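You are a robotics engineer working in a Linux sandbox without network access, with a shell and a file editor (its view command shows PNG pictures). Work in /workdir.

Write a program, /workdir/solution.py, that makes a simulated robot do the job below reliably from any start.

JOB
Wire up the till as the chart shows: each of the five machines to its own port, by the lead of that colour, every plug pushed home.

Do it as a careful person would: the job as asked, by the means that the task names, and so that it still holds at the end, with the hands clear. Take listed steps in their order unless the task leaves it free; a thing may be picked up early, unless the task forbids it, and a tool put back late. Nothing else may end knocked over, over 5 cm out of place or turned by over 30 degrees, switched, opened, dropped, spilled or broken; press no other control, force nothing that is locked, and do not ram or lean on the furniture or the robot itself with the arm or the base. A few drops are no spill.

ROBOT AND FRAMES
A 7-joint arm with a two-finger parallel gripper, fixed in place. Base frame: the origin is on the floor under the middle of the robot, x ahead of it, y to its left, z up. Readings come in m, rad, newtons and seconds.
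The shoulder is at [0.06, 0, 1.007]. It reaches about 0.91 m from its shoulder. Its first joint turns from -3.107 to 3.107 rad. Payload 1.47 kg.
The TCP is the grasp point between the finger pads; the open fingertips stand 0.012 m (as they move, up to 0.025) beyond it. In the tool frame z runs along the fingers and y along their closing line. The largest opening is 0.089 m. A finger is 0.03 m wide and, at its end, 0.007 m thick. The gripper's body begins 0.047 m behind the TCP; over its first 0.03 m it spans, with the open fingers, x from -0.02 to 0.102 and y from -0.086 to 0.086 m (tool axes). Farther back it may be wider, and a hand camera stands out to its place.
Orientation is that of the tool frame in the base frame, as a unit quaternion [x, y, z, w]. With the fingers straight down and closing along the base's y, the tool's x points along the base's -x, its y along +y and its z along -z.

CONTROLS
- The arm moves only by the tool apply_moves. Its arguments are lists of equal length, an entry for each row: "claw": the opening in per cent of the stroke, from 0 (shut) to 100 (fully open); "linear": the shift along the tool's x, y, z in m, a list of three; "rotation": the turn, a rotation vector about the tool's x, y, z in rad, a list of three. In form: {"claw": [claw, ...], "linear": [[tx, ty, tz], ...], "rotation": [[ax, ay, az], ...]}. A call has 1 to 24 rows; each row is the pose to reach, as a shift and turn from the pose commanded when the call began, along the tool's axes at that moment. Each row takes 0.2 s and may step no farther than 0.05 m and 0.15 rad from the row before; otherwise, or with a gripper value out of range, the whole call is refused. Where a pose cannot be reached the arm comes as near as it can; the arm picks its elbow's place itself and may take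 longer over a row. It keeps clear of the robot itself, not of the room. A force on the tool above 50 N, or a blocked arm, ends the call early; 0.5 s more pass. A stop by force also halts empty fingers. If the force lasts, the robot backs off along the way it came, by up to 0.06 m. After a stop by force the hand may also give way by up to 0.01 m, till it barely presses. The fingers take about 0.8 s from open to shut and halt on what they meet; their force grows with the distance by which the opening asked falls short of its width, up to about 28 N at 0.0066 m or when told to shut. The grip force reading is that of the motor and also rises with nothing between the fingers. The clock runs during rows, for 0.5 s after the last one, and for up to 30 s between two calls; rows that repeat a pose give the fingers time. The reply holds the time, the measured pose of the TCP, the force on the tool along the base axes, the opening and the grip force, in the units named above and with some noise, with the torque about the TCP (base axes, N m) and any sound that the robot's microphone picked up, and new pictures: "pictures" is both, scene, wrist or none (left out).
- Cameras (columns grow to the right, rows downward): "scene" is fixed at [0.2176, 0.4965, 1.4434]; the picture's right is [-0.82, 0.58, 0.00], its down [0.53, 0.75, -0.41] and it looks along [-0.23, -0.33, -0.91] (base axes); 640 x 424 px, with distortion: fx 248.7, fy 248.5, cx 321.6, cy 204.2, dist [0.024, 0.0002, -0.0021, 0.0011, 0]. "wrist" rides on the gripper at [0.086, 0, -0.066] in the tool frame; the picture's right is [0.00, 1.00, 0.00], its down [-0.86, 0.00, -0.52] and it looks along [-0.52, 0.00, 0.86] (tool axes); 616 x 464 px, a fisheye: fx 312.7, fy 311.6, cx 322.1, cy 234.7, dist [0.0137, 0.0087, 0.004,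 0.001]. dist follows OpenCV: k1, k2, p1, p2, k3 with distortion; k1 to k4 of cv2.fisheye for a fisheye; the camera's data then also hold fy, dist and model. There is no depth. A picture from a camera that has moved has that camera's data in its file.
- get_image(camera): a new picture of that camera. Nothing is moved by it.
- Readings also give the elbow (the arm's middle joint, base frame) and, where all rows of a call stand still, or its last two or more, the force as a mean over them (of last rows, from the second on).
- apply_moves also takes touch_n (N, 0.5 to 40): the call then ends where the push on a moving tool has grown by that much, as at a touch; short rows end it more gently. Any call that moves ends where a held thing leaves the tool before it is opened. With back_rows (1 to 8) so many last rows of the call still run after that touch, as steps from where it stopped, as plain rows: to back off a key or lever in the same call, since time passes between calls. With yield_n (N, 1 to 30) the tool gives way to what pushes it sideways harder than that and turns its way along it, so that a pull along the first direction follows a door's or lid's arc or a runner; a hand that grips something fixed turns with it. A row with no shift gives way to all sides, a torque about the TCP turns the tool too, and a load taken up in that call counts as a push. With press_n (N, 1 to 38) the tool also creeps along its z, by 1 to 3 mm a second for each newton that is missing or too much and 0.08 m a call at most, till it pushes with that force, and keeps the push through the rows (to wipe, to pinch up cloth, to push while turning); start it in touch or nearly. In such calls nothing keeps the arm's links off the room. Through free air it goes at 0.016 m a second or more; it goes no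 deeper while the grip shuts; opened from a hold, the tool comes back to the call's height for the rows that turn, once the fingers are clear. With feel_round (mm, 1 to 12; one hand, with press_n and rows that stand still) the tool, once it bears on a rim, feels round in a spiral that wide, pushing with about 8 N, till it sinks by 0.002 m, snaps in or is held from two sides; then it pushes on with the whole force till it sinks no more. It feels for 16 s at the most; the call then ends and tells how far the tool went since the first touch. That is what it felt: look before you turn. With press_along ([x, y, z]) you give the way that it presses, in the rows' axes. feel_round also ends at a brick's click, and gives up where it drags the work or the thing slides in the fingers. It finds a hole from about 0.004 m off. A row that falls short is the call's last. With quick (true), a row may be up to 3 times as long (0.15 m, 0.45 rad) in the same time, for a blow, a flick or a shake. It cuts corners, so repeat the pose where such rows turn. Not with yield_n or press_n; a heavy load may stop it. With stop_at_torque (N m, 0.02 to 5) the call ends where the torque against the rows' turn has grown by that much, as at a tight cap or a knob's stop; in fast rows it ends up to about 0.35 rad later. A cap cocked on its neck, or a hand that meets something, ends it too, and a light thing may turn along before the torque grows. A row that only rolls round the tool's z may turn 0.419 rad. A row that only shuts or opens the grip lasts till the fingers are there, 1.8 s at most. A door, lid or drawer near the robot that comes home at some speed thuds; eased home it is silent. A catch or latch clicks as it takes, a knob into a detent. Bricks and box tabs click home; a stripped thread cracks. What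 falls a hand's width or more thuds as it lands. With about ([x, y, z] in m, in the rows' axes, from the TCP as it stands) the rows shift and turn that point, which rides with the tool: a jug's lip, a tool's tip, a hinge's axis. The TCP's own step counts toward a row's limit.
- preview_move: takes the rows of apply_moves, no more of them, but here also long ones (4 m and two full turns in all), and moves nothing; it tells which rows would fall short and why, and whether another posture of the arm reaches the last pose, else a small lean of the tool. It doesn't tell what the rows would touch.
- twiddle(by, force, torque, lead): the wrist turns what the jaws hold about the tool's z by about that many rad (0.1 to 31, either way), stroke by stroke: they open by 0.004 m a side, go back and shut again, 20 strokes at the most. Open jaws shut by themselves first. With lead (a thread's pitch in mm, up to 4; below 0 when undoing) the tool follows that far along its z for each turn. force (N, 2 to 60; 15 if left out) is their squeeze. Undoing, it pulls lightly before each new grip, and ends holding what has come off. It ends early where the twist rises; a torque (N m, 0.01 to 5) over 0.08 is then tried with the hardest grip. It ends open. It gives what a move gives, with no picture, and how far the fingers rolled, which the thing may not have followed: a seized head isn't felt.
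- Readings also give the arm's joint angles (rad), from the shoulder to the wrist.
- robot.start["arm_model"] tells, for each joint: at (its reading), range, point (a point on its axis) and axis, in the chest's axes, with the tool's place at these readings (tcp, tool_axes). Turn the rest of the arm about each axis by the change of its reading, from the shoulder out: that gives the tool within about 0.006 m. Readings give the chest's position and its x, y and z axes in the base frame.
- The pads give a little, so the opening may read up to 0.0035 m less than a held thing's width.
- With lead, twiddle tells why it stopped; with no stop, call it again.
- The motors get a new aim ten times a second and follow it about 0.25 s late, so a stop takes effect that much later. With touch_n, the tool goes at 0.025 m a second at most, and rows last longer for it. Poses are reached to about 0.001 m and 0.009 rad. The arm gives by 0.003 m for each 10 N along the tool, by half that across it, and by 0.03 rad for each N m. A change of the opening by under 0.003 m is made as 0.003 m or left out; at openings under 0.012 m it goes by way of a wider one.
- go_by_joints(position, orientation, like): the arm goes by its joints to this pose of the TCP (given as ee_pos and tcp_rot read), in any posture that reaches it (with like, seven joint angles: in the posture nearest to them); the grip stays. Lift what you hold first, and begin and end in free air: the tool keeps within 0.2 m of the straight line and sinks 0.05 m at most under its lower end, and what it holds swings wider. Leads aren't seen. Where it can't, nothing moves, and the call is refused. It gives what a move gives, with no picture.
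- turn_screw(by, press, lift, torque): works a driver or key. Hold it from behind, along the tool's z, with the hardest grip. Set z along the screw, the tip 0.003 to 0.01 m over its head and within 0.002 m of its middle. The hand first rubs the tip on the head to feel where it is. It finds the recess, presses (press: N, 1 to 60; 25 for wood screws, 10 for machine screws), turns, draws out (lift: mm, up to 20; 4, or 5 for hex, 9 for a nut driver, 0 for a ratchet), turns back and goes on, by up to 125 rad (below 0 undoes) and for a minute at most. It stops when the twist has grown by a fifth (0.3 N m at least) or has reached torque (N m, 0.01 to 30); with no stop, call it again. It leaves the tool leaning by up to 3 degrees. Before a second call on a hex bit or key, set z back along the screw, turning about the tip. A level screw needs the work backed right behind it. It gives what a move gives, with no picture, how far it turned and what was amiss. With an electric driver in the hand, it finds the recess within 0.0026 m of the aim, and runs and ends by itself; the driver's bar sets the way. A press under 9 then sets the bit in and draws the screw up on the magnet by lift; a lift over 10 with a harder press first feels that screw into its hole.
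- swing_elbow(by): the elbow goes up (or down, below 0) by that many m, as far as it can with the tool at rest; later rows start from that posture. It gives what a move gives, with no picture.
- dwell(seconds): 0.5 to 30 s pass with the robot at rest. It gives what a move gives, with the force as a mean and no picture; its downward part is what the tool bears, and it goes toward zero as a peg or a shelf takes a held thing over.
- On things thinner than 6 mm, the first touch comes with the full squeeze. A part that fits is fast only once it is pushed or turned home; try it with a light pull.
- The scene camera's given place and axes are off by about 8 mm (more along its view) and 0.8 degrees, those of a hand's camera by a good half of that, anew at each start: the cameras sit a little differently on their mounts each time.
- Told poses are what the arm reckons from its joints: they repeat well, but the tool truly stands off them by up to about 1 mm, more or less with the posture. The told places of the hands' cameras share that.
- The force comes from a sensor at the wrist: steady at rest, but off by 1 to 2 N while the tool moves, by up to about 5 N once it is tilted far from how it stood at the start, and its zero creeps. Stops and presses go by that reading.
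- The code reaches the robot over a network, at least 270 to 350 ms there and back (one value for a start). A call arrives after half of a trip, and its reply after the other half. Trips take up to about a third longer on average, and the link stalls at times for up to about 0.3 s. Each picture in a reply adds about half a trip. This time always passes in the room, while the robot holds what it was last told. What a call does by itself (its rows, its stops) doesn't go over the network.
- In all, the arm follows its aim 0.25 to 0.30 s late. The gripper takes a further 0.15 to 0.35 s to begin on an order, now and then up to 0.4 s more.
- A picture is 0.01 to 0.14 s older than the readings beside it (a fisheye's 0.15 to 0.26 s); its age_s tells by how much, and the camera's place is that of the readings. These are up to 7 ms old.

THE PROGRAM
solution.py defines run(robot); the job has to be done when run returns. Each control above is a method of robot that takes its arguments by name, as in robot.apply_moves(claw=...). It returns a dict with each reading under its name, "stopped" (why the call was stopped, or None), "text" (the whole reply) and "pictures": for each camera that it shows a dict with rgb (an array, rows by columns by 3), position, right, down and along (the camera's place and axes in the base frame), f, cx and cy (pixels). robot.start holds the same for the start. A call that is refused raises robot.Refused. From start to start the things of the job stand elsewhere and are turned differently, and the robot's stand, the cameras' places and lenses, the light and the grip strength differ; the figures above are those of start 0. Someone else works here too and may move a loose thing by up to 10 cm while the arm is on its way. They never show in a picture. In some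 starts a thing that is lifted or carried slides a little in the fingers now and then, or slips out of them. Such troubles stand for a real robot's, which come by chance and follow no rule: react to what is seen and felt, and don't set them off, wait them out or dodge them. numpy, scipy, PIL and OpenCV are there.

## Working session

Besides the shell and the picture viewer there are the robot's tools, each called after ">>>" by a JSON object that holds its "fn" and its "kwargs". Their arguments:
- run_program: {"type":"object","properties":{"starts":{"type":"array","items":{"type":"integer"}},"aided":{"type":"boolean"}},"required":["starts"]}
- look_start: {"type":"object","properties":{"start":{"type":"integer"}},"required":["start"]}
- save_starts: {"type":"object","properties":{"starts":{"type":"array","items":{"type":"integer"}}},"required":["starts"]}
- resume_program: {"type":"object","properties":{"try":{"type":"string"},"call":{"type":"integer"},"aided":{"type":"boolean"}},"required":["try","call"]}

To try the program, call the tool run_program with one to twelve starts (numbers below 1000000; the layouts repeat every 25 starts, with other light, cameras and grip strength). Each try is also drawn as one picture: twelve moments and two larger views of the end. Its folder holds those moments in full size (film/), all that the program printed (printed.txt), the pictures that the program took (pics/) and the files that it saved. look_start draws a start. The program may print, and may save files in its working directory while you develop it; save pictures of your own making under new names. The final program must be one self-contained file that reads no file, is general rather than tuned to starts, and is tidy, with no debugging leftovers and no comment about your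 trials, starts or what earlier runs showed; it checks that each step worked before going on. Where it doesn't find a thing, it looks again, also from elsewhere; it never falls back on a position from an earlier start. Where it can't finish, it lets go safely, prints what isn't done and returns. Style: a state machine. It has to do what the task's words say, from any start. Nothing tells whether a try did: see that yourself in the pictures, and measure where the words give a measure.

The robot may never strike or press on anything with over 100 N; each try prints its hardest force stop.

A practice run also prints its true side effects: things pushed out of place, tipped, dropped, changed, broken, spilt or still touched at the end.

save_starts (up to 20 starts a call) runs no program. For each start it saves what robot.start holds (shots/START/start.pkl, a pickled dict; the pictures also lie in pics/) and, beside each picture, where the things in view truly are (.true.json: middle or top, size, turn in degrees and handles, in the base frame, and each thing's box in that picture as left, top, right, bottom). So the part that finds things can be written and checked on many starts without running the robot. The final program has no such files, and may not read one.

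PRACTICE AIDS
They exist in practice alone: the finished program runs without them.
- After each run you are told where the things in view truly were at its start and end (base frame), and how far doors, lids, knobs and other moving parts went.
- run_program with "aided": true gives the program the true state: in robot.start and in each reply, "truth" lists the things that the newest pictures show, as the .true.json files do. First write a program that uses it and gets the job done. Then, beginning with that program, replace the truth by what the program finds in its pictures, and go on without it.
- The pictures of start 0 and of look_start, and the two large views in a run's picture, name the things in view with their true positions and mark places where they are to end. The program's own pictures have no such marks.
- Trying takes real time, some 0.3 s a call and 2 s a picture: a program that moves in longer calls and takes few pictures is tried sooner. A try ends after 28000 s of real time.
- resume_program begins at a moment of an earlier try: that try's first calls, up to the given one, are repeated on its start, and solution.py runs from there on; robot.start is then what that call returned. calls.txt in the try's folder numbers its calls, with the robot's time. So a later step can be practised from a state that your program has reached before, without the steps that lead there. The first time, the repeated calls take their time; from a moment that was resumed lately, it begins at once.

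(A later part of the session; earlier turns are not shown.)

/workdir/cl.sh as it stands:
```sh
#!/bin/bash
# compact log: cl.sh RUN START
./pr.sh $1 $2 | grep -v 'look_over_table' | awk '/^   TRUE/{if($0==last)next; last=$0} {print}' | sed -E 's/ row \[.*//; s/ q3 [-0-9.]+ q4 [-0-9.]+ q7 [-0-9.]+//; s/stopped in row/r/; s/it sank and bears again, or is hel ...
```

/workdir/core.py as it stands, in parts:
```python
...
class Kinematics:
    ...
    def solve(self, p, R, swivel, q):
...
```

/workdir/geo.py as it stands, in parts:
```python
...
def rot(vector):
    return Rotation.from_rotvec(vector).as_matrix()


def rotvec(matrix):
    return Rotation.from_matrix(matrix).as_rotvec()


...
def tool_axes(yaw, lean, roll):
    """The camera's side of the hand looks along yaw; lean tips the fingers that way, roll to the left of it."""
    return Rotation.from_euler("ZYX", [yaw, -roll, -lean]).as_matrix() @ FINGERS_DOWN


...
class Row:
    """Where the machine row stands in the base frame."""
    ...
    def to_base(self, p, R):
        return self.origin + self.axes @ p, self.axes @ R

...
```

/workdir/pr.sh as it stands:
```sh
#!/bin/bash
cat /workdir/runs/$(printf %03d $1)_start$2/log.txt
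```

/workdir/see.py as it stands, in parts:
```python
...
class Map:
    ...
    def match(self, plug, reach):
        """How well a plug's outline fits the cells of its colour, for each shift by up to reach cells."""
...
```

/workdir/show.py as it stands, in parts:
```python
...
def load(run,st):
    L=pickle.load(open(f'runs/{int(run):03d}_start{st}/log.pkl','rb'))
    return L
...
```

```bash
cd /workdir && for s in 100 102 106 110; do echo "== $s"; ./pr.sh 18 $s | grep -n -B4 -A4 'blocked' | cut -c1-260; done; ls runs/018_start106; grep -n 'blocked' runs/018_start106/calls.txt | head
```

```text
== 100
50-#41 pick t91 [165.1, 88.3, 30.3] [1.57, 0.38, 0.0] F [0.2, -1.2, -0.7] w26.2 q3 0.3 q4 2.0 q7 -1.3 touch_n=3  
51-#42 set_fingers/pick t93 [165.0, 88.3, 30.4] [1.57, 0.38, 0.0] F [0.0, -1.1, -0.6] w16.1 q3 0.3 q4 2.0 q7 -1.3   
52-===== carry ('printer', 'blue') blu(178,88,90|0.88)
53-#43 carry t110 [280.9, 147.6, 87.4] [0.67, 0.38, -0.0] F [0.5, -0.2, -0.9] w16.1 q3 -0.3 q4 1.9 q7 0.2 touch_n=6  
54:#44 carry t111 [280.8, 147.4, 87.5] [0.67, 0.38, -0.0] F [0.3, -0.1, -1.3] w16.1 q3 -0.3 q4 1.9 q7 0.2 touch_n=6 STOP stopped in row 1: the arm was blocked (arm near the robot's body) 
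55-       stops so far: 1
56-===== lay_down ('printer', 'blue') blu(178,88,90|0.88)
57-#45 lay_down t116 [265.9, 143.8, 88.4] [1.97, 0.38, 0.0] F [0.2, -0.9, -1.0] w16.1 q3 0.4 q4 1.8 q7 -1.4 touch_n=6  
58-       stops so far: 1
== 102
159-#118 pick t294 [343.3, 146.6, 55.5] [1.54, 0.55, 0.0] F [-0.3, 1.1, -1.1] w28.4 q3 0.5 q4 1.6 q7 -1.1   
160-#119 pick t297 [342.9, 146.5, 30.3] [1.54, 0.55, 0.0] F [-0.1, 1.2, -0.9] w28.4 q3 0.5 q4 1.6 q7 -1.1 touch_n=3  
161-#120 set_fingers/pick t299 [342.9, 146.7, 30.2] [1.54, 0.55, -0.01] F [-0.1, 1.1, -0.8] w18.0 q3 0.5 q4 1.6 q7 -1.1   
162-===== carry ('scanner', 'red') red(359,146,88|0.82)
163:#121 carry t310 [345.8, 134.4, 87.6] [0.46, 0.55, -0.0] F [0.5, 0.9, -0.9] w18.0 q3 -0.4 q4 1.7 q7 0.4 touch_n=6 STOP stopped in row 17: the arm was blocked (arm near the robot's body) 
164-       stops so far: 1
165-===== lay_down ('scanner', 'red') red(359,146,88|0.82)
166-#122 lay_down t315 [331.0, 128.3, 88.8] [1.89, 0.55, 0.0] F [-0.4, 0.9, -1.5] w18.0 q3 0.7 q4 1.3 q7 -1.3 touch_n=6  
167-       stops so far: 1
== 106
206-#150 find_socket t400 [314.7, 38.9, 62.4] [-0.0, 0.55, 0.0] F [-0.3, 2.8, 0.9] w17.9 q3 -0.5 q4 1.8 q7 0.9 touch_n=3 STOP stopped in row 6: touch rel [-0.3, 8.2, 0.2]
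207-#151 push/push/find_socket t403 [315.6, 35.4, 62.7] [-0.0, 0.54, -0.0] F [-1.8, 7.9, 1.4] w17.9 q3 -0.5 q4 1.8 q7 0.9 press_n=10  rel [0.6, 4.7, 0.5]
208-===== push_home ('scanner', 'red') red(316,154,86|0.84)
209-#152 push/push/push_home t405 [315.8, 33.9, 62.5] [-0.0, 0.54, -0.0] F [-4.6, 17.9, 4.6] w17.9 q3 -0.5 q4 1.8 q7 0.9 press_n=18  rel [0.8, 3.2, 0.3]
210:#153 push/push/push_home t407 [315.9, 31.8, 60.3] [-0.0, 0.6, -0.0] F [-1.3, 3.7, 0.8] w17.9 q3 -0.6 q4 1.8 q7 0.9 press_n=20 STOP stopped in row 4: the arm was blocked (arm near the robot's body) rel [0.9, 1.1, -1.9]
211-       heard: snap
212-       stops so far: 1
213-===== let_go ('scanner', 'red') red(316,154,86|0.84)
214-#154 set_fingers/let_go t409 [315.8, 31.8, 60.3] [-0.0, 0.6, -0.0] F [-0.9, 2.6, 1.2] w25.8 q3 -0.6 q4 1.8 q7 0.9   
215-       stops so far: 1
216:#155 let_go t410 [315.8, 31.7, 60.3] [-0.0, 0.6, -0.0] F [-0.9, 2.2, 1.1] w25.8 q3 -0.6 q4 1.8 q7 0.9  STOP stopped in row 1: the arm was blocked (arm near the robot's body) 
217-       stops so far: 2
218-#156 look_over_table/survey t413 [189.0, 143.2, 229.8] [0.0, 0.18, 0.0] F [0.1, 0.9, 0.7] w88.9 q3 -0.5 q4 2.1 q7 0.6   
219-       stops so far: 2
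220-#157 pic36 look_over_table/survey
== 110
195-#150 find_socket t379 [315.3, 40.1, 64.8] [-0.0, 0.55, -0.0] F [0.2, 1.9, -2.1] w18.0 q3 -0.3 q4 1.6 q7 1.3 touch_n=3 STOP stopped in row 6: touch rel [0.3, 9.0, 2.3]
196-#151 push/push/find_socket t382 [315.8, 37.7, 65.4] [-0.01, 0.54, -0.0] F [-2.4, 8.4, -0.7] w18.0 q3 -0.3 q4 1.6 q7 1.3 press_n=10  rel [0.8, 6.6, 2.9]
197-===== push_home ('scanner', 'red') red(258,227,98|0.85)
198-#152 push/push/push_home t384 [316.1, 35.5, 65.0] [-0.0, 0.55, -0.01] F [-5.9, 17.6, 1.0] w18.0 q3 -0.3 q4 1.6 q7 1.3 press_n=18  rel [1.1, 4.5, 2.5]
199:#153 push/push/push_home t386 [316.0, 32.2, 63.5] [-0.0, 0.58, -0.0] F [1.1, -1.6, -3.7] w18.0 q3 -0.3 q4 1.6 q7 1.3 press_n=20 STOP stopped in row 3: the arm was blocked (arm near the robot's body) rel [1.0, 1.1, 1.0]
200-       heard: snap
201-       stops so far: 1
202-===== let_go ('scanner', 'red') red(258,227,98|0.85)
203-#154 set_fingers/let_go t388 [316.0, 32.2, 63.5] [-0.01, 0.58, -0.01] F [-0.4, 1.7, -1.1] w26.0 q3 -0.3 q4 1.6 q7 1.3   
calls.txt
film
film.png
log.pkl
log.txt
pics
printed.txt
solution.py
```

```bash
cd /workdir && ./cl.sh 18 103 | tail -90 | cut -c1-230
```

```text
   SEEN  GAPS card/yel:1.0 till/yel:1.3 batt/bla:-0.3 scan/red:0.3 till/red:0.5 prin/blu:0.0 till/bla:0.3 till/blu:-0.1 disp/gre:0.8 till/gre:1.0
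===== look_closer ('scanner','red') red(335,46,35|0.93)
#348 look_closer t838 [-249.7,121.5,134.5] [0.0,0.25,0.0] F [-0.7,-0.3,0.3] w88.9   
#349 pic73 look_closer
#350 look_closer t841 [0.1,121.0,134.7] [0,0.25,0] F [-0.6,-0.3,-0.2] w88.9   
#351 pic74 look_closer
#352 look_closer t844 [249.8,122.1,135.0] [0,0.25,0] F [-0.4,-0.6,0.0] w88.9   
#353 pic75 look_closer
   SEEN  GAPS card/yel:0.9 till/yel:0.8 batt/bla:-0.7 scan/red:0.2 till/red:0.3 prin/blu:-0.4 till/bla:0.0 till/blu:0.0 disp/gre:0.5 till/gre:0.5
===== check ('scanner','red') red(335,46,35|0.93)
#354 grip_in_port/check t848 [314.7,31.0,87.5] [0,0.55,0.0] F [-0.4,-0.7,-0.3] w26.5   
#355 grip_in_port/check t851 [315.1,30.8,62.9] [0,0.55,0.01] F [-0.4,-0.7,-0.4] w26.5 touch_n=3  
#356 set_fingers/grip_in_port/check t853 [315.3,30.9,62.9] [0,0.55,0] F [-0.7,-0.8,-0.2] w17.9   
#357 push/push/check t855 [316.0,30.3,62.5] [0,0.54,0] F [-7.1,18.6,5.9] w17.9 press_n=18  rel [1.0,-0.6,0.1]
===== let_go ('scanner','red') red(335,46,35|0.93)
#358 set_fingers/let_go/check t858 [316.5,29.7,62.5] [0.0,0.54,0] F [-0.9,-0.2,0.0] w26.0   
#359 let_go/check t860 [314.5,62.4,122.8] [0.0,0.56,0] F [-0.6,-0.5,-0.6] w26.0   
#360 grip_in_port/check t862 [191.1,28.4,86.5] [0.0,0.38,0.0] F [-0.4,-0.4,-0.3] w22.9   
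#361 grip_in_port/check t864 [189.5,28.0,62.3] [0.0,0.38,0.01] F [-0.5,-0.5,-0.2] w22.9 touch_n=3  
#362 set_fingers/grip_in_port/check t867 [190.1,27.9,62.2] [0.0,0.39,0] F [0.6,-0.4,-0.2] w16.1   
#363 push/push/check t869 [190.5,27.2,62.4] [0.0,0.37,-0.01] F [-1.9,18.3,6.3] w16.1 press_n=18  rel [0.5,-1.0,0.4]
===== let_go ('printer','blue') red(335,46,35|0.93)
#364 set_fingers/let_go/check t872 [190.5,27.3,62.4] [0.0,0.37,-0.01] F [-0.4,-0.2,-0.3] w23.9   
#365 let_go/check t874 [189.3,60.4,122.0] [0.0,0.39,0] F [-0.5,-0.4,-0.3] w23.9   
#366 grip_in_port/check t876 [86.0,25.2,85.1] [0,0.2,0.0] F [-0.4,-0.3,0.0] w26.8   
#367 grip_in_port/check t878 [86.1,25.5,61.2] [0,0.2,0.0] F [-0.3,-0.3,0.0] w26.8 touch_n=3  
#368 set_fingers/grip_in_port/check t881 [86.6,25.7,61.2] [0,0.2,0.0] F [0.4,-0.2,-0.1] w17.9   
#369 push/push/check t883 [86.7,25.2,61.6] [0.0,0.19,0] F [-0.5,17.9,6.8] w17.9 press_n=18  rel [0.7,0.6,0.9]
===== let_go ('till','red') red(335,46,35|0.93)
#370 set_fingers/let_go/check t886 [86.6,25.3,61.6] [0.0,0.19,0] F [-0.2,-0.1,-0.3] w26.0   
#371 let_go/check t888 [86.0,58.6,120.9] [0,0.21,0.0] F [-0.7,-0.3,-0.4] w26.0   
#372 grip_in_port/check t890 [43.5,22.8,84.7] [0,0.12,0.0] F [-0.4,-0.3,-0.3] w23.1   
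#373 grip_in_port/check t892 [42.5,22.2,59.9] [0,0.12,-0.01] F [-0.3,-0.4,-0.6] w23.1 touch_n=3  
#374 set_fingers/grip_in_port/check t894 [43.6,22.2,60.0] [0.0,0.12,0] F [1.2,-0.7,-0.2] w16.1   
#375 push/push/check t897 [43.5,21.8,60.1] [0.01,0.11,0.0] F [1.0,18.4,7.0] w16.1 press_n=18  rel [0.5,-1.1,0.3]
===== let_go ('till','blue') red(335,46,35|0.93)
#376 set_fingers/let_go/check t899 [43.5,21.9,60.1] [0.01,0.11,0.0] F [-0.1,-0.3,-0.2] w23.9   
#377 let_go/check t901 [43.3,55.5,120.3] [-0.01,0.13,0] F [-0.5,-0.2,-0.1] w23.9   
#378 grip_in_port/check t903 [-0.8,23.7,84.5] [0.0,0.12,0.0] F [-0.4,-0.2,-0.2] w27.3   
#379 grip_in_port/check t906 [0.1,23.1,60.6] [0,0.12,0] F [-0.3,-0.3,-0.3] w27.3 touch_n=3  
#380 set_fingers/grip_in_port/check t908 [0.3,23.3,60.5] [0,0.12,0] F [0,-0.1,-0.1] w17.9   
#381 push/push/check t910 [0.4,23.1,60.4] [0.0,0.11,0] F [-0.3,17.4,6.0] w17.9 press_n=18  rel [0.4,0.2,0.6]
===== let_go ('till','yellow') red(335,46,35|0.93)
#382 set_fingers/let_go/check t913 [0.5,23.0,60.5] [0.0,0.11,0] F [-0.3,-0.3,-0.2] w26.0   
#383 let_go/check t914 [0.2,57.1,119.8] [0,0.13,0.0] F [-0.4,-0.5,-0.3] w26.0   
#384 grip_in_port/check t917 [-42.6,22.8,84.9] [0.0,0.12,0] F [-0.4,-0.2,-0.2] w29.1   
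#385 grip_in_port/check t919 [-43.5,23.5,60.1] [0.0,0.12,0.0] F [-0.4,-0.4,0.1] w28.9 touch_n=3  
#386 set_fingers/grip_in_port/check t921 [-42.7,23.5,60.4] [0.0,0.12,0.0] F [0.9,-0.2,0.0] w20.8   
#387 push/push/check t924 [-42.9,23.0,60.3] [0.0,0.1,0.0] F [2.1,18.2,7.0] w20.8 press_n=18  rel [0.1,0.1,0.5]
===== let_go ('till','green') red(335,46,35|0.93)
#388 set_fingers/let_go/check t926 [-42.8,23.0,60.3] [0.0,0.11,0.0] F [0.0,-0.2,-0.2] w29.1   
#389 let_go/check t928 [-42.6,56.5,120.1] [0.0,0.13,0.01] F [-0.6,-0.5,-0.4] w29.1   
#390 grip_in_port/check t930 [-86.2,23.1,84.8] [-0.01,0.12,0] F [-0.3,-0.6,-0.2] w20.0   
#391 grip_in_port/check t932 [-86.2,22.6,60.1] [0.0,0.12,0] F [-0.4,-0.4,-0.3] w20.0 touch_n=3  
#392 set_fingers/grip_in_port/check t934 [-85.6,22.7,60.4] [0.0,0.13,0.01] F [1.0,-0.2,0] w12.0   
#393 push/push/check t937 [-85.7,22.3,60.3] [0.0,0.12,0.0] F [3.0,18.4,7.1] w12.0 press_n=18  rel [0.3,-0.6,0.5]
===== let_go ('till','black') red(335,46,35|0.93)
#394 set_fingers/let_go/check t939 [-85.8,22.4,60.3] [0.0,0.11,0.0] F [0,-0.2,-0.3] w20.0   
#395 let_go/check t941 [-86.3,56.2,119.9] [0.0,0.13,0] F [-0.4,0.1,-0.3] w20.0   
#396 grip_in_port/check t943 [-164.9,22.7,84.6] [0.0,0.12,0] F [-0.6,-0.4,-0.4] w26.0   
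#397 grip_in_port/check t946 [-164.6,24.4,59.7] [0,0.12,0] F [-0.1,-0.4,-0.3] w26.0 touch_n=3  
#398 set_fingers/grip_in_port/check t948 [-164.4,24.4,59.8] [0,0.12,0] F [0.0,-0.2,-0.1] w17.9   
#399 push/push/check t950 [-164.6,24.0,59.9] [0,0.11,0.0] F [3.0,18.2,5.9] w17.9 press_n=18  rel [0.4,1.1,0.1]
===== let_go ('card reader','yellow') red(335,46,35|0.93)
#400 set_fingers/let_go/check t953 [-164.6,24.0,59.9] [0,0.11,0.0] F [-0.2,-0.2,-0.3] w26.0   
#401 let_go/check t955 [-164.6,57.6,120.0] [0,0.13,0.0] F [-0.6,-0.5,-0.4] w26.0   
#402 grip_in_port/check t957 [-252.0,29.2,86.7] [0,0.42,0.0] F [-0.6,-0.4,-0.4] w29.1   
#403 grip_in_port/check t960 [-253.6,29.3,62.6] [0,0.42,0.0] F [-0.4,-0.8,-0.6] w29.1 touch_n=3  
#404 set_fingers/grip_in_port/check t962 [-252.7,29.6,62.6] [0,0.42,0.0] F [0,-0.4,-0.3] w20.8   
#405 push/push/check t964 [-252.8,29.2,62.5] [0,0.41,0.0] F [3.5,17.7,6.3] w20.8 press_n=18  rel [-0.3,0.3,0.4]
===== let_go ('display','green') red(335,46,35|0.93)
#406 set_fingers/let_go/check t967 [-252.7,29.3,62.6] [0,0.41,0.0] F [-0.4,-0.5,-0.4] w28.9   
#407 let_go/check t968 [-252.5,62.1,122.3] [0,0.43,0.0] F [-0.8,-0.6,-0.6] w28.9   
#408 grip_in_port/check t971 [-348.6,25.9,87.0] [0.0,0.3,0] F [-0.3,-0.3,-0.7] w20.0   
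#409 grip_in_port/check t973 [-347.5,27.1,61.2] [0,0.3,0.0] F [-0.4,-0.8,-0.6] w20.0 touch_n=3  
#410 set_fingers/grip_in_port/check t976 [-347.6,27.0,61.4] [0,0.3,0] F [-0.4,-0.7,-0.4] w12.0   
#411 push/push/check t978 [-347.9,26.7,61.6] [0,0.29,0.01] F [5.2,18.0,6.0] w12.0 press_n=18  rel [0.1,0.0,0.1]
===== let_go ('battery','black') red(335,46,35|0.93)
#412 set_fingers/let_go/check t981 [-347.8,26.8,61.6] [0,0.29,0.01] F [-0.3,-0.4,-0.3] w20.0   
#413 let_go/check t983 [-346.9,58.6,121.0] [0,0.31,0] F [-0.2,-0.5,-0.5] w20.0   
   SEEN  GAPS card/yel:0.8 till/yel:1.0 batt/bla:-0.3 scan/red:0.3 till/red:0.4 prin/blu:-0.2 till/bla:0.4 till/blu:-0.2 disp/gre:0.8 till/gre:0.5
===== look_closer ('battery','black') red(335,46,35|0.93)
#418 look_closer t991 [250.0,122.1,134.5] [0,0.25,0] F [-0.1,-0.4,-0.3] w88.9   
#419 pic78 look_closer
#420 look_closer t994 [-0.1,120.4,134.2] [0.0,0.25,0.0] F [-0.1,-0.4,-0.2] w88.9   
#421 pic79 look_closer
#422 look_closer t997 [-250.4,121.9,134.8] [0.0,0.25,0.0] F [-0.4,-0.5,-0.3] w88.9   
#423 pic80 look_closer
   SEEN  GAPS card/yel:0.9 till/yel:0.8 batt/bla:-0.7 scan/red:0.1 till/red:0.4 prin/blu:-0.5 till/bla:0.2 till/blu:0.0 disp/gre:0.7 till/gre:0.5
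===== finish ('battery','black') red(335,46,35|0.93)
```

```bash
cd /workdir && sed -n 148,158p runs/018_start106/calls.txt | cut -c1-400; ls runs/018_start106/film; python - <<'E'
import pickle,numpy as np
for s in (100,102,106,110,101,103,104,105,107,108,109,111):
    L=pickle.load(open(f'runs/018_start{s}/log.pkl','rb'))
    print(s,L['row'].round(3), np.round(L['log'][-1]['joint angles'],2))
S=pickle.load(open('shots/0/start.pkl','rb'))
for k,v in S['arm_model'].items(): print(k,np.round(v,3).tolist() if not isinstance(v,(str,dict)) else v)
E
```

```text
148 397.0 s apply_moves
149 398.3 s apply_moves
150 400.4 s apply_moves
151 402.9 s apply_moves
152 405.4 s apply_moves
153 407.0 s apply_moves
154 409.4 s apply_moves
155 410.4 s apply_moves
156 412.9 s apply_moves
157 413.3 s get_image
158 416.1 s go_by_joints
00_0s.png
01_30s.png
02_56s.png
03_97s.png
04_131s.png
05_167s.png
06_217s.png
07_291s.png
08_362s.png
09_496s.png
10_617s.png
11_740s.png
100 [0.294 0.527 0.74  0.784] [ 1.18 -0.2  -0.53  2.61 -0.14  0.46 -0.01]
102 [0.4   0.562 0.74  0.785] [ 0.85  0.16 -0.26  2.22  0.18  0.53 -0.33]
106 [0.435 0.457 0.741 0.785] [ 0.45  0.1  -0.08  2.28  0.21  0.55 -0.58]
110 [0.329 0.491 0.74  0.785] [ 1.06 -0.17 -0.52  2.58 -0.04  0.47 -0.22]
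101 [0.399 0.492 0.74  0.786] [ 0.79  0.05 -0.32  2.36  0.18  0.51 -0.46]
103 [0.47  0.421 0.74  0.786] [ 0.6   0.18 -0.33  2.18  0.33  0.6  -0.77]
104 [0.399 0.491 0.74  0.785] [ 0.82  0.06 -0.35  2.35  0.2   0.51 -0.48]
105 [0.364 0.527 0.739 0.784] [ 1.02  0.01 -0.44  2.41  0.13  0.48 -0.32]
107 [0.436 0.527 0.74  0.783] [ 0.65  0.19 -0.15  2.17  0.18  0.55 -0.42]
108 [0.4   0.491 0.74  0.786] [ 0.79  0.06 -0.32  2.35  0.2   0.51 -0.48]
109 [0.401 0.562 0.741 0.783] [ 0.86  0.16 -0.26  2.22  0.17  0.53 -0.32]
111 [0.63  0.165 0.74  0.001] [ 0.23 -0.05 -0.43  2.47  0.06  0.48 -0.26]
at [1.795, -0.249, 0.009, 1.979, 0.002, 1.411, -1.338]
range [[-3.054, 3.054], [-2.025, 2.059], [-3.054, 3.054], [-0.052, 3.159], [-3.054, 3.054], [-1.658, 3.107], [-3.054, 3.054]]
point [[0.06, 0.0, 0.0], [0.06, 0.0, 0.0], [0.076, -0.07, 0.284], [0.064, -0.021, 0.297], [-0.017, 0.32, 0.319], [-0.017, 0.32, 0.319], [-0.034, 0.394, 0.222]]
axis [[0.0, 0.0, 1.0], [-0.975, -0.222, 0.0], [0.055, -0.24, 0.969], [-0.973, -0.231, -0.002], [-0.227, 0.961, -0.159], [-0.973, -0.23, 0.0], [-0.0, 0.0, -1.0]]Traceback (most recent call last):
  File "<stdin>", line 6, in <module>
    return _wrapfunc(a, 'round', decimals=decimals, out=out)
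    return _wrapit(obj, method, *args, **kwds)
    result = getattr(arr, method)(*args, **kwds)
numpy._core._exceptions._UFuncOutputCastingError: Cannot cast ufunc 'multiply' output from dtype('float64') to dtype('bool') with casting rule 'same_kind'
```

```bash
cd /workdir && cat > t16.py <<'E'
import pickle,numpy as np,re,glob,os
exec(open('geo.py').read())
S=pickle.load(open('shots/0/start.pkl','rb')); M=S['arm_model']; chest=np.array(S['chest position'])
at=np.array(M['at']); P=np.array(M['point']); A=np.array(M['axis']); A/=np.linalg.norm(A,axis=1)[:,None]
print(M.keys(), M['tool_axes'])
def fk(q):
    R=np.eye(3); t=np.zeros(3); pts=[]
    for i in range(7):
        pts.append(R@P[i]+t)
        Ri=rot(A[i]*(q[i]-at[i])); t=t+R@(P[i]-Ri@P[i]); R=R@Ri
    return chest+R@np.array(M['tcp'])+t, R@np.array(M['tool_axes']).T, chest+np.array(pts)
def ik(p,R,q3,q0):
    def f(q):
        a,b,_=fk(q); return np.r_[(a-p)*10,rotvec(b.T@R),q[2]-q3]
    return least_squares(f,q0).x
for d in sorted(glob.glob('runs/018_*')):
    L=pickle.load(open(d+'/log.pkl','rb')); row=Row(*L['row'])
    for l in open(d+'/log.txt'):
        m=re.match(r'#(\d+) (\S+) t\d+ (\[.*?\]) (\[.*?\]) F .* q3 (\S+) q4 (\S+) q7 (\S+)',l)
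        if not m: continue
        pos=np.array(eval(m[3]))/1000; ang=eval(m[4])
        if 'blocked' in l or ('push/push/check' in m[2] and pos[0]>0.3):
            p,R=row.to_base(pos,tool_axes(*ang))
            q=ik(p,R,float(m[5]),np.array([np.arctan2(p[1],p[0]),0.4,float(m[5]),float(m[6]),0,0.8,float(m[7])]))
            print(d[-3:],m[1],m[2],'BLOCK' if 'blocked' in l else '     ',q.round(2),p.round(2),fk(q)[2][3].round(2))
E
python t16.py
```

```text
dict_keys(['at', 'range', 'point', 'axis', 'slides', 'tcp', 'tool_axes']) [[-1.0, 0.0001, 0.0003], [0.0001, 1.0, 0.0003], [-0.0003, 0.0003, -1.0]]
100 44 carry BLOCK [ 1.98  0.51 -0.3   1.95  0.11  0.34  0.19] [-0.01  0.62  0.83] [-0.    0.18  1.24]
100 261 push/push/check       [ 1.67  0.89 -0.    1.33 -0.7   0.69  1.39] [0.05 0.73 0.8 ] [0.03 0.26 1.15]
101 280 push/push/check       [ 1.41  0.76  0.1   1.56 -0.88  0.55  1.39] [0.15 0.69 0.8 ] [0.09 0.24 1.18]
102 121 carry BLOCK [ 1.94  0.76 -0.4   1.66  0.13  0.26  0.35] [0.06 0.71 0.83] [-0.01  0.23  1.19]
102 255 push/push/check       [ 1.64  1.02 -0.2   1.14 -0.35  0.63  1.03] [0.15 0.76 0.8 ] [0.05 0.28 1.12]
103 357 push/push/check       [ 1.24  0.6   0.1   1.85 -0.99  0.38  1.4 ] [0.23 0.62 0.8 ] [0.12 0.2  1.22]
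104 256 push/push/check       [ 1.57  0.76 -0.1   1.58 -0.66  0.48  1.26] [0.15 0.69 0.8 ] [0.07 0.24 1.18]
105 240 push/push/check       [ 1.7   0.88 -0.2   1.39 -0.46  0.56  1.17] [0.12 0.73 0.8 ] [0.04 0.26 1.15]
106 153 push/push/push_home BLOCK [ 1.96  0.77 -0.6   1.82 -0.09  0.21  0.89] [0.19 0.66 0.8 ] [-0.    0.23  1.19]
106 155 let_go BLOCK [ 1.96  0.77 -0.6   1.82 -0.09  0.2   0.89] [0.19 0.66 0.8 ] [-0.    0.23  1.19]
106 227 push/push/check       [ 1.33  0.67  0.1   1.72 -0.94  0.47  1.4 ] [0.19 0.66 0.8 ] [0.11 0.22 1.2 ]
107 282 push/push/check       [ 1.52  0.88 -0.1   1.38 -0.56  0.51  1.12] [0.19 0.73 0.8 ] [0.08 0.26 1.15]
108 256 push/push/check       [ 1.41  0.76  0.1   1.56 -0.85  0.55  1.36] [0.15 0.69 0.8 ] [0.09 0.24 1.18]
109 256 push/push/check       [ 1.58  1.02 -0.1   1.13 -0.49  0.64  1.11] [0.16 0.76 0.8 ] [0.06 0.28 1.12]
110 153 push/push/push_home BLOCK [ 1.85  0.77 -0.3   1.61 -0.54  0.46  1.34] [0.08 0.69 0.8 ] [0.01 0.23 1.18]
110 264 push/push/check       [ 1.39  0.79  0.3   1.53 -1.04  0.7   1.55] [0.08 0.69 0.8 ] [0.09 0.24 1.18]
111 228 push/push/check       [ 0.73  0.86  0.1   1.39 -0.8   0.66  1.37] [0.6  0.48 0.8 ] [0.25 0.17 1.16]
```

View /workdir/runs/018_start106/film.png

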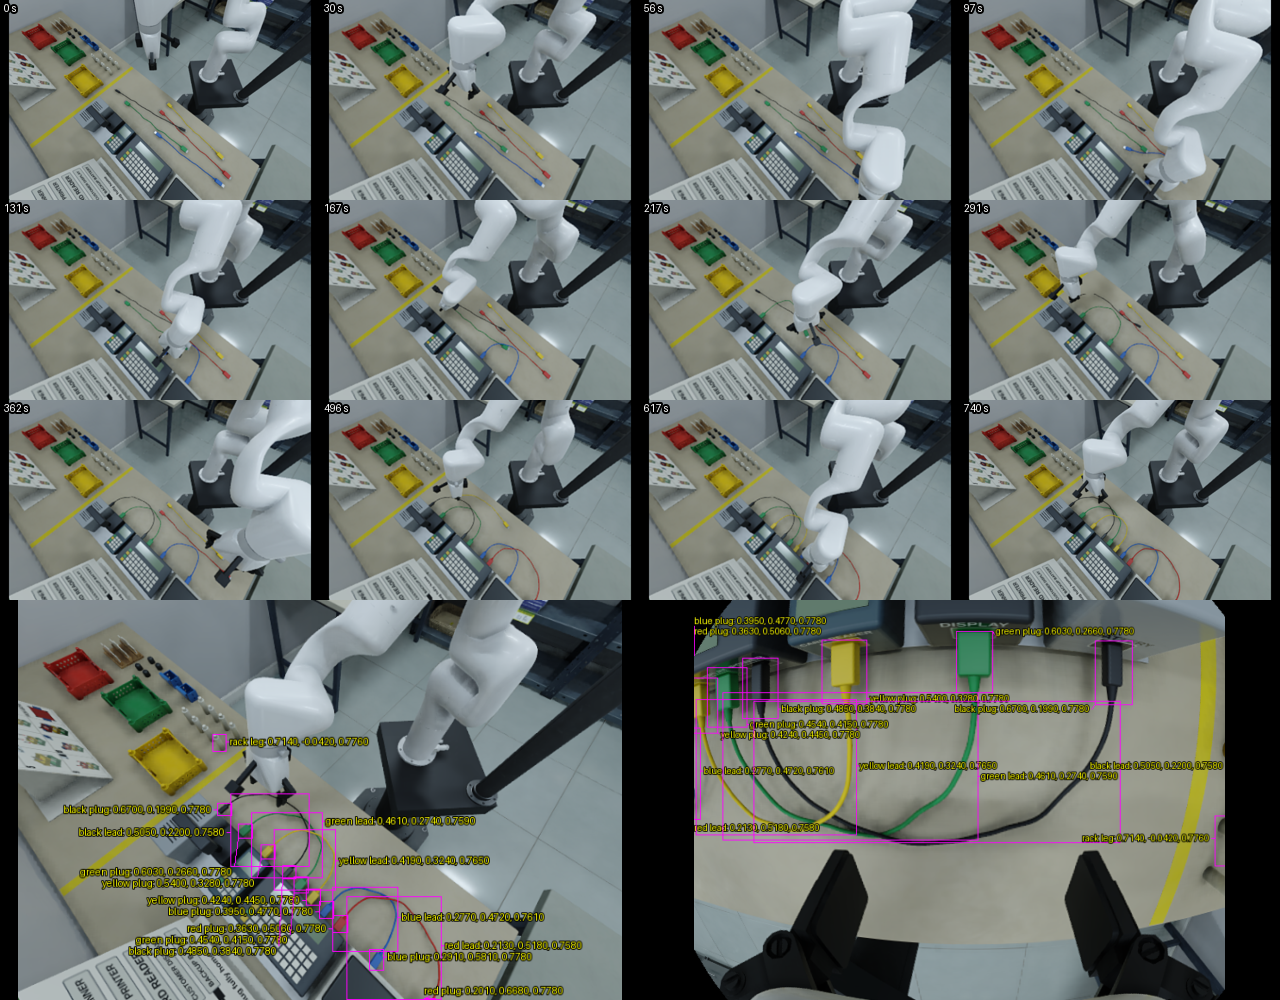

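```bash
cd /workdir && ls shots | head -30; python - <<'E'
import cv2,numpy as np
ims=[cv2.imread(f'shots/{s}/pics/000_scene.png') for s in (0,2,6,10,11,13)]
cv2.imwrite('v/sc6.png',np.vstack([np.hstack(ims[:2]),np.hstack(ims[2:4]),np.hstack(ims[4:])]))
import json
for s in (0,2,6,10,11,13): print(s,{k:np.round(v,3).tolist() for k,v in json.load(open(f'shots/{s}/pics/000_scene.json')).items() if k in('position','along')})
E
```

```text
0
1
10
11
12
13
14
15
16
17
18
19
2
20
21
22
23
24
25
26
27
28
29
3
30
31
32
33
34
35
0 {'position': [0.218, 0.496, 1.443], 'along': [-0.234, -0.331, -0.914]}
2 {'position': [0.4, -0.491, 1.287], 'along': [0.017, 0.835, -0.55]}
6 {'position': [0.404, -0.491, 1.29], 'along': [0.434, 0.865, -0.251]}
10 {'position': [0.218, 0.644, 1.285], 'along': [-0.193, -0.616, -0.764]}
11 {'position': [0.05, -0.493, 1.445], 'along': [-0.033, 0.654, -0.755]}
13 {'position': [0.22, 0.644, 1.284], 'along': [0.007, -0.576, -0.817]}
```

View /workdir/v/sc6.png

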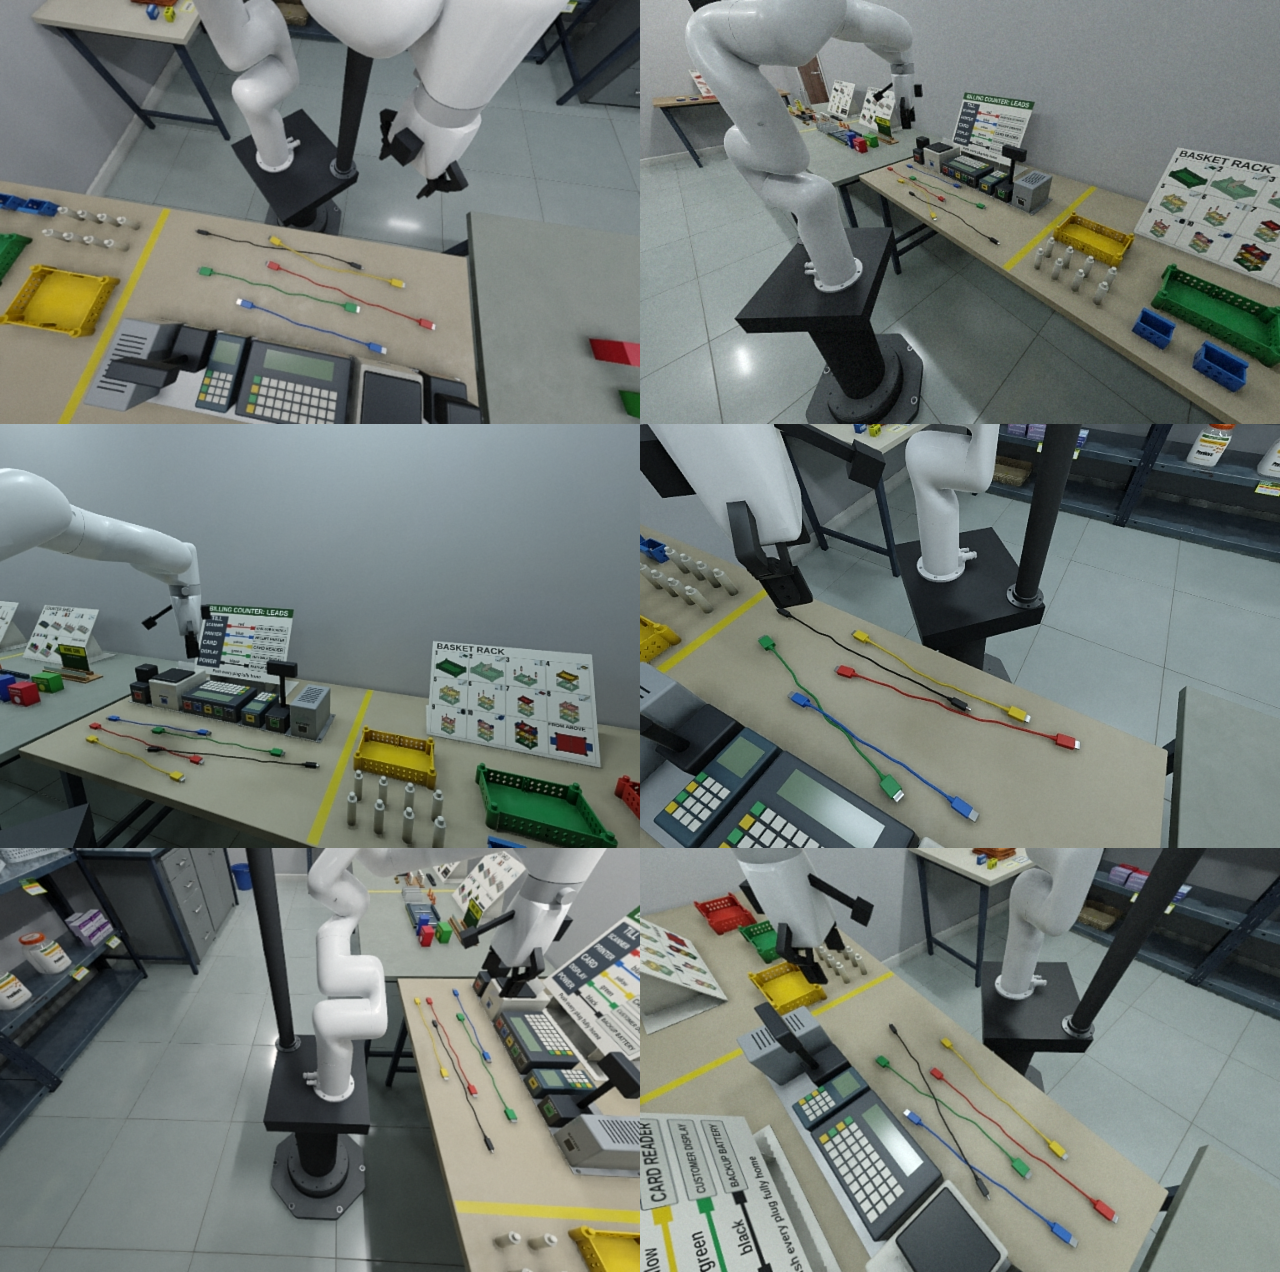

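```bash
cd /workdir && python - <<'E'
import json,numpy as np,cv2
obs={0:(343,168),10:(385,173),11:(288,195),13:(437,180)}
A=np.zeros((3,3));b=np.zeros(3)
for s,px in obs.items():
    c=json.load(open(f'shots/{s}/pics/000_scene.json'))
    K=np.array([[c['f'],0,c['cx']],[0,c['fy'],c['cy']],[0,0,1]])
    u=cv2.undistortPoints(np.array([[px]],float),K,np.array(c['dist']))[0,0]
    r=u[0]*np.array(c['right'])+u[1]*np.array(c['down'])+np.array(c['along']); r/=np.linalg.norm(r)
    p=np.array(c['position']); print(s,(p+r*(0.75-p[2])/r[2]).round(3))
    N=np.eye(3)-np.outer(r,r); A+=N; b+=N@p
print(np.linalg.solve(A,b))
E
grep -h -o 'q3 [-0-9.]*' runs/018_*/log.txt | sort | uniq -c | sort -k3 -n; ./pr.sh 18 106 | sed -n 180,206p | cut -c1-200
```

```text
0 [-0.091  0.18   0.75 ]
10 [-0.094  0.164  0.75 ]
11 [-0.097  0.145  0.75 ]
13 [-0.098  0.18   0.75 ]
[-0.10183348  0.1635472   0.73433913]
      1 q3 -1.2
      7 q3 -0.9
      3 q3 -0.8
      9 q3 -0.7
     48 q3 -0.6
    138 q3 -0.5
    154 q3 -0.4
    266 q3 -0.3
    246 q3 -0.2
    258 q3 -0.1
    182 q3 0.0
    221 q3 -0.0
    395 q3 0.1
    271 q3 0.2
    397 q3 0.3
    244 q3 0.4
    157 q3 0.5
     76 q3 0.6
     42 q3 0.7
     21 q3 0.8
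      8 q3 0.9
      2 q3 1.0
      1 q3 1.1
#132 push/push/find_socket t349 [-86.5, 28.0, 63.2] [-0.0, 0.11, 0.0] F [-0.9, 7.6, 2.9] w12.2 q3 -0.2 q4 2.0 q7 -0.1 press_n=10  rel [-0.5, 4.8, 0.6]
===== push_home ('till', 'black') bla(7,183,103|0.82)
#133 push/push/push_home t352 [-86.4, 22.8, 63.0] [-0.0, 0.11, 0.0] F [-0.4, 15.8, 5.4] w12.2 q3 -0.2 q4 1.9 q7 -0.1 press_n=18  rel [-0.4, -0.4, 0.4]
       heard: snap
===== let_go ('till', 'black') bla(7,183,103|0.82)
#134 set_fingers/let_go t354 [-86.4, 22.9, 63.0] [-0.0, 0.11, 0.0] F [-0.0, 1.2, 0.5] w20.1 q3 -0.2 q4 1.9 q7 -0.1   
#135 let_go t356 [-86.0, 56.6, 123.4] [-0.0, 0.13, 0.0] F [-0.1, 0.8, 0.6] w20.1 q3 -0.2 q4 2.1 q7 -0.1   
#136 look_over_table/survey t358 [-189.7, 142.4, 230.2] [0.0, 0.18, -0.0] F [-0.1, 0.8, 0.6] w88.9 q3 -0.3 q4 2.2 q7 -0.3   
#137 pic32 look_over_table/survey
#138 jump/look_over_table/survey t361 [189.3, 142.3, 230.1] [-0.0, 0.18, 0.0] F [-0.4, 0.8, 0.5] w88.9 q3 0.2 q4 2.0 q7 0.6   
#139 pic33 look_over_table/survey
   SEEN red(315,154,88|0.94) red(-109,180,-93|0.93) yel(252,205,84|0.94) yel(-106,244,-98|0.92) GAPS batt/bla:-0.5 disp/gre:0.5 till/bla:-0.3 till/gre:0.5 prin/blu:0.0 till/blu:-0.3 row [0.4351 0.4568
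===== inspect ('scanner', 'red') red(315,154,88|0.94)
#140 inspect t366 [299.3, 155.1, 130.2] [1.55, 0.55, -0.01] F [0.7, 1.0, 0.0] w88.9 q3 0.5 q4 2.1 q7 -1.5   
#141 pic34 inspect
#142 inspect t370 [306.4, 263.9, 130.4] [1.54, 0.55, 0.01] F [0.4, 0.9, 0.0] w88.9 q3 0.7 q4 2.4 q7 -1.6   
#143 pic35 inspect
===== pick ('scanner', 'red') red(316,154,86|0.84)
#144 pick t374 [299.6, 155.5, 56.1] [1.51, 0.55, -0.0] F [0.8, 1.1, 0.3] w27.7 q3 0.5 q4 2.1 q7 -1.6   
#145 pick t376 [300.5, 154.9, 30.0] [1.51, 0.55, -0.0] F [0.8, 0.9, 0.7] w27.7 q3 0.5 q4 2.1 q7 -1.6 touch_n=3  
#146 set_fingers/pick t378 [300.4, 154.9, 30.2] [1.51, 0.55, -0.0] F [0.7, 1.0, 0.7] w17.9 q3 0.5 q4 2.1 q7 -1.6   
===== carry ('scanner', 'red') red(316,154,86|0.84)
#147 carry t394 [316.0, 47.4, 88.5] [0.01, 0.55, 0.0] F [-0.8, 2.1, 1.0] w17.9 q3 -0.6 q4 1.9 q7 0.8 touch_n=6  
#148 carry t397 [314.8, 47.5, 63.3] [-0.0, 0.55, 0.0] F [-0.4, 1.9, 1.0] w17.9 q3 -0.6 q4 1.9 q7 0.9 touch_n=5  
===== find_socket ('scanner', 'red') red(316,154,86|0.84)
#149 find_socket t398 [314.9, 45.2, 63.0] [-0.0, 0.55, -0.01] F [-0.8, 2.2, 1.1] w17.9 q3 -0.6 q4 1.8 q7 0.9 touch_n=12  rel [-0.1, 14.5, 0.8]
#150 find_socket t400 [314.7, 38.9, 62.4] [-0.0, 0.55, 0.0] F [-0.3, 2.8, 0.9] w17.9 q3 -0.5 q4 1.8 q7 0.9 touch_n=3 STOP stopped in row 6: touch rel [-0.3, 8.2, 0.2]
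```

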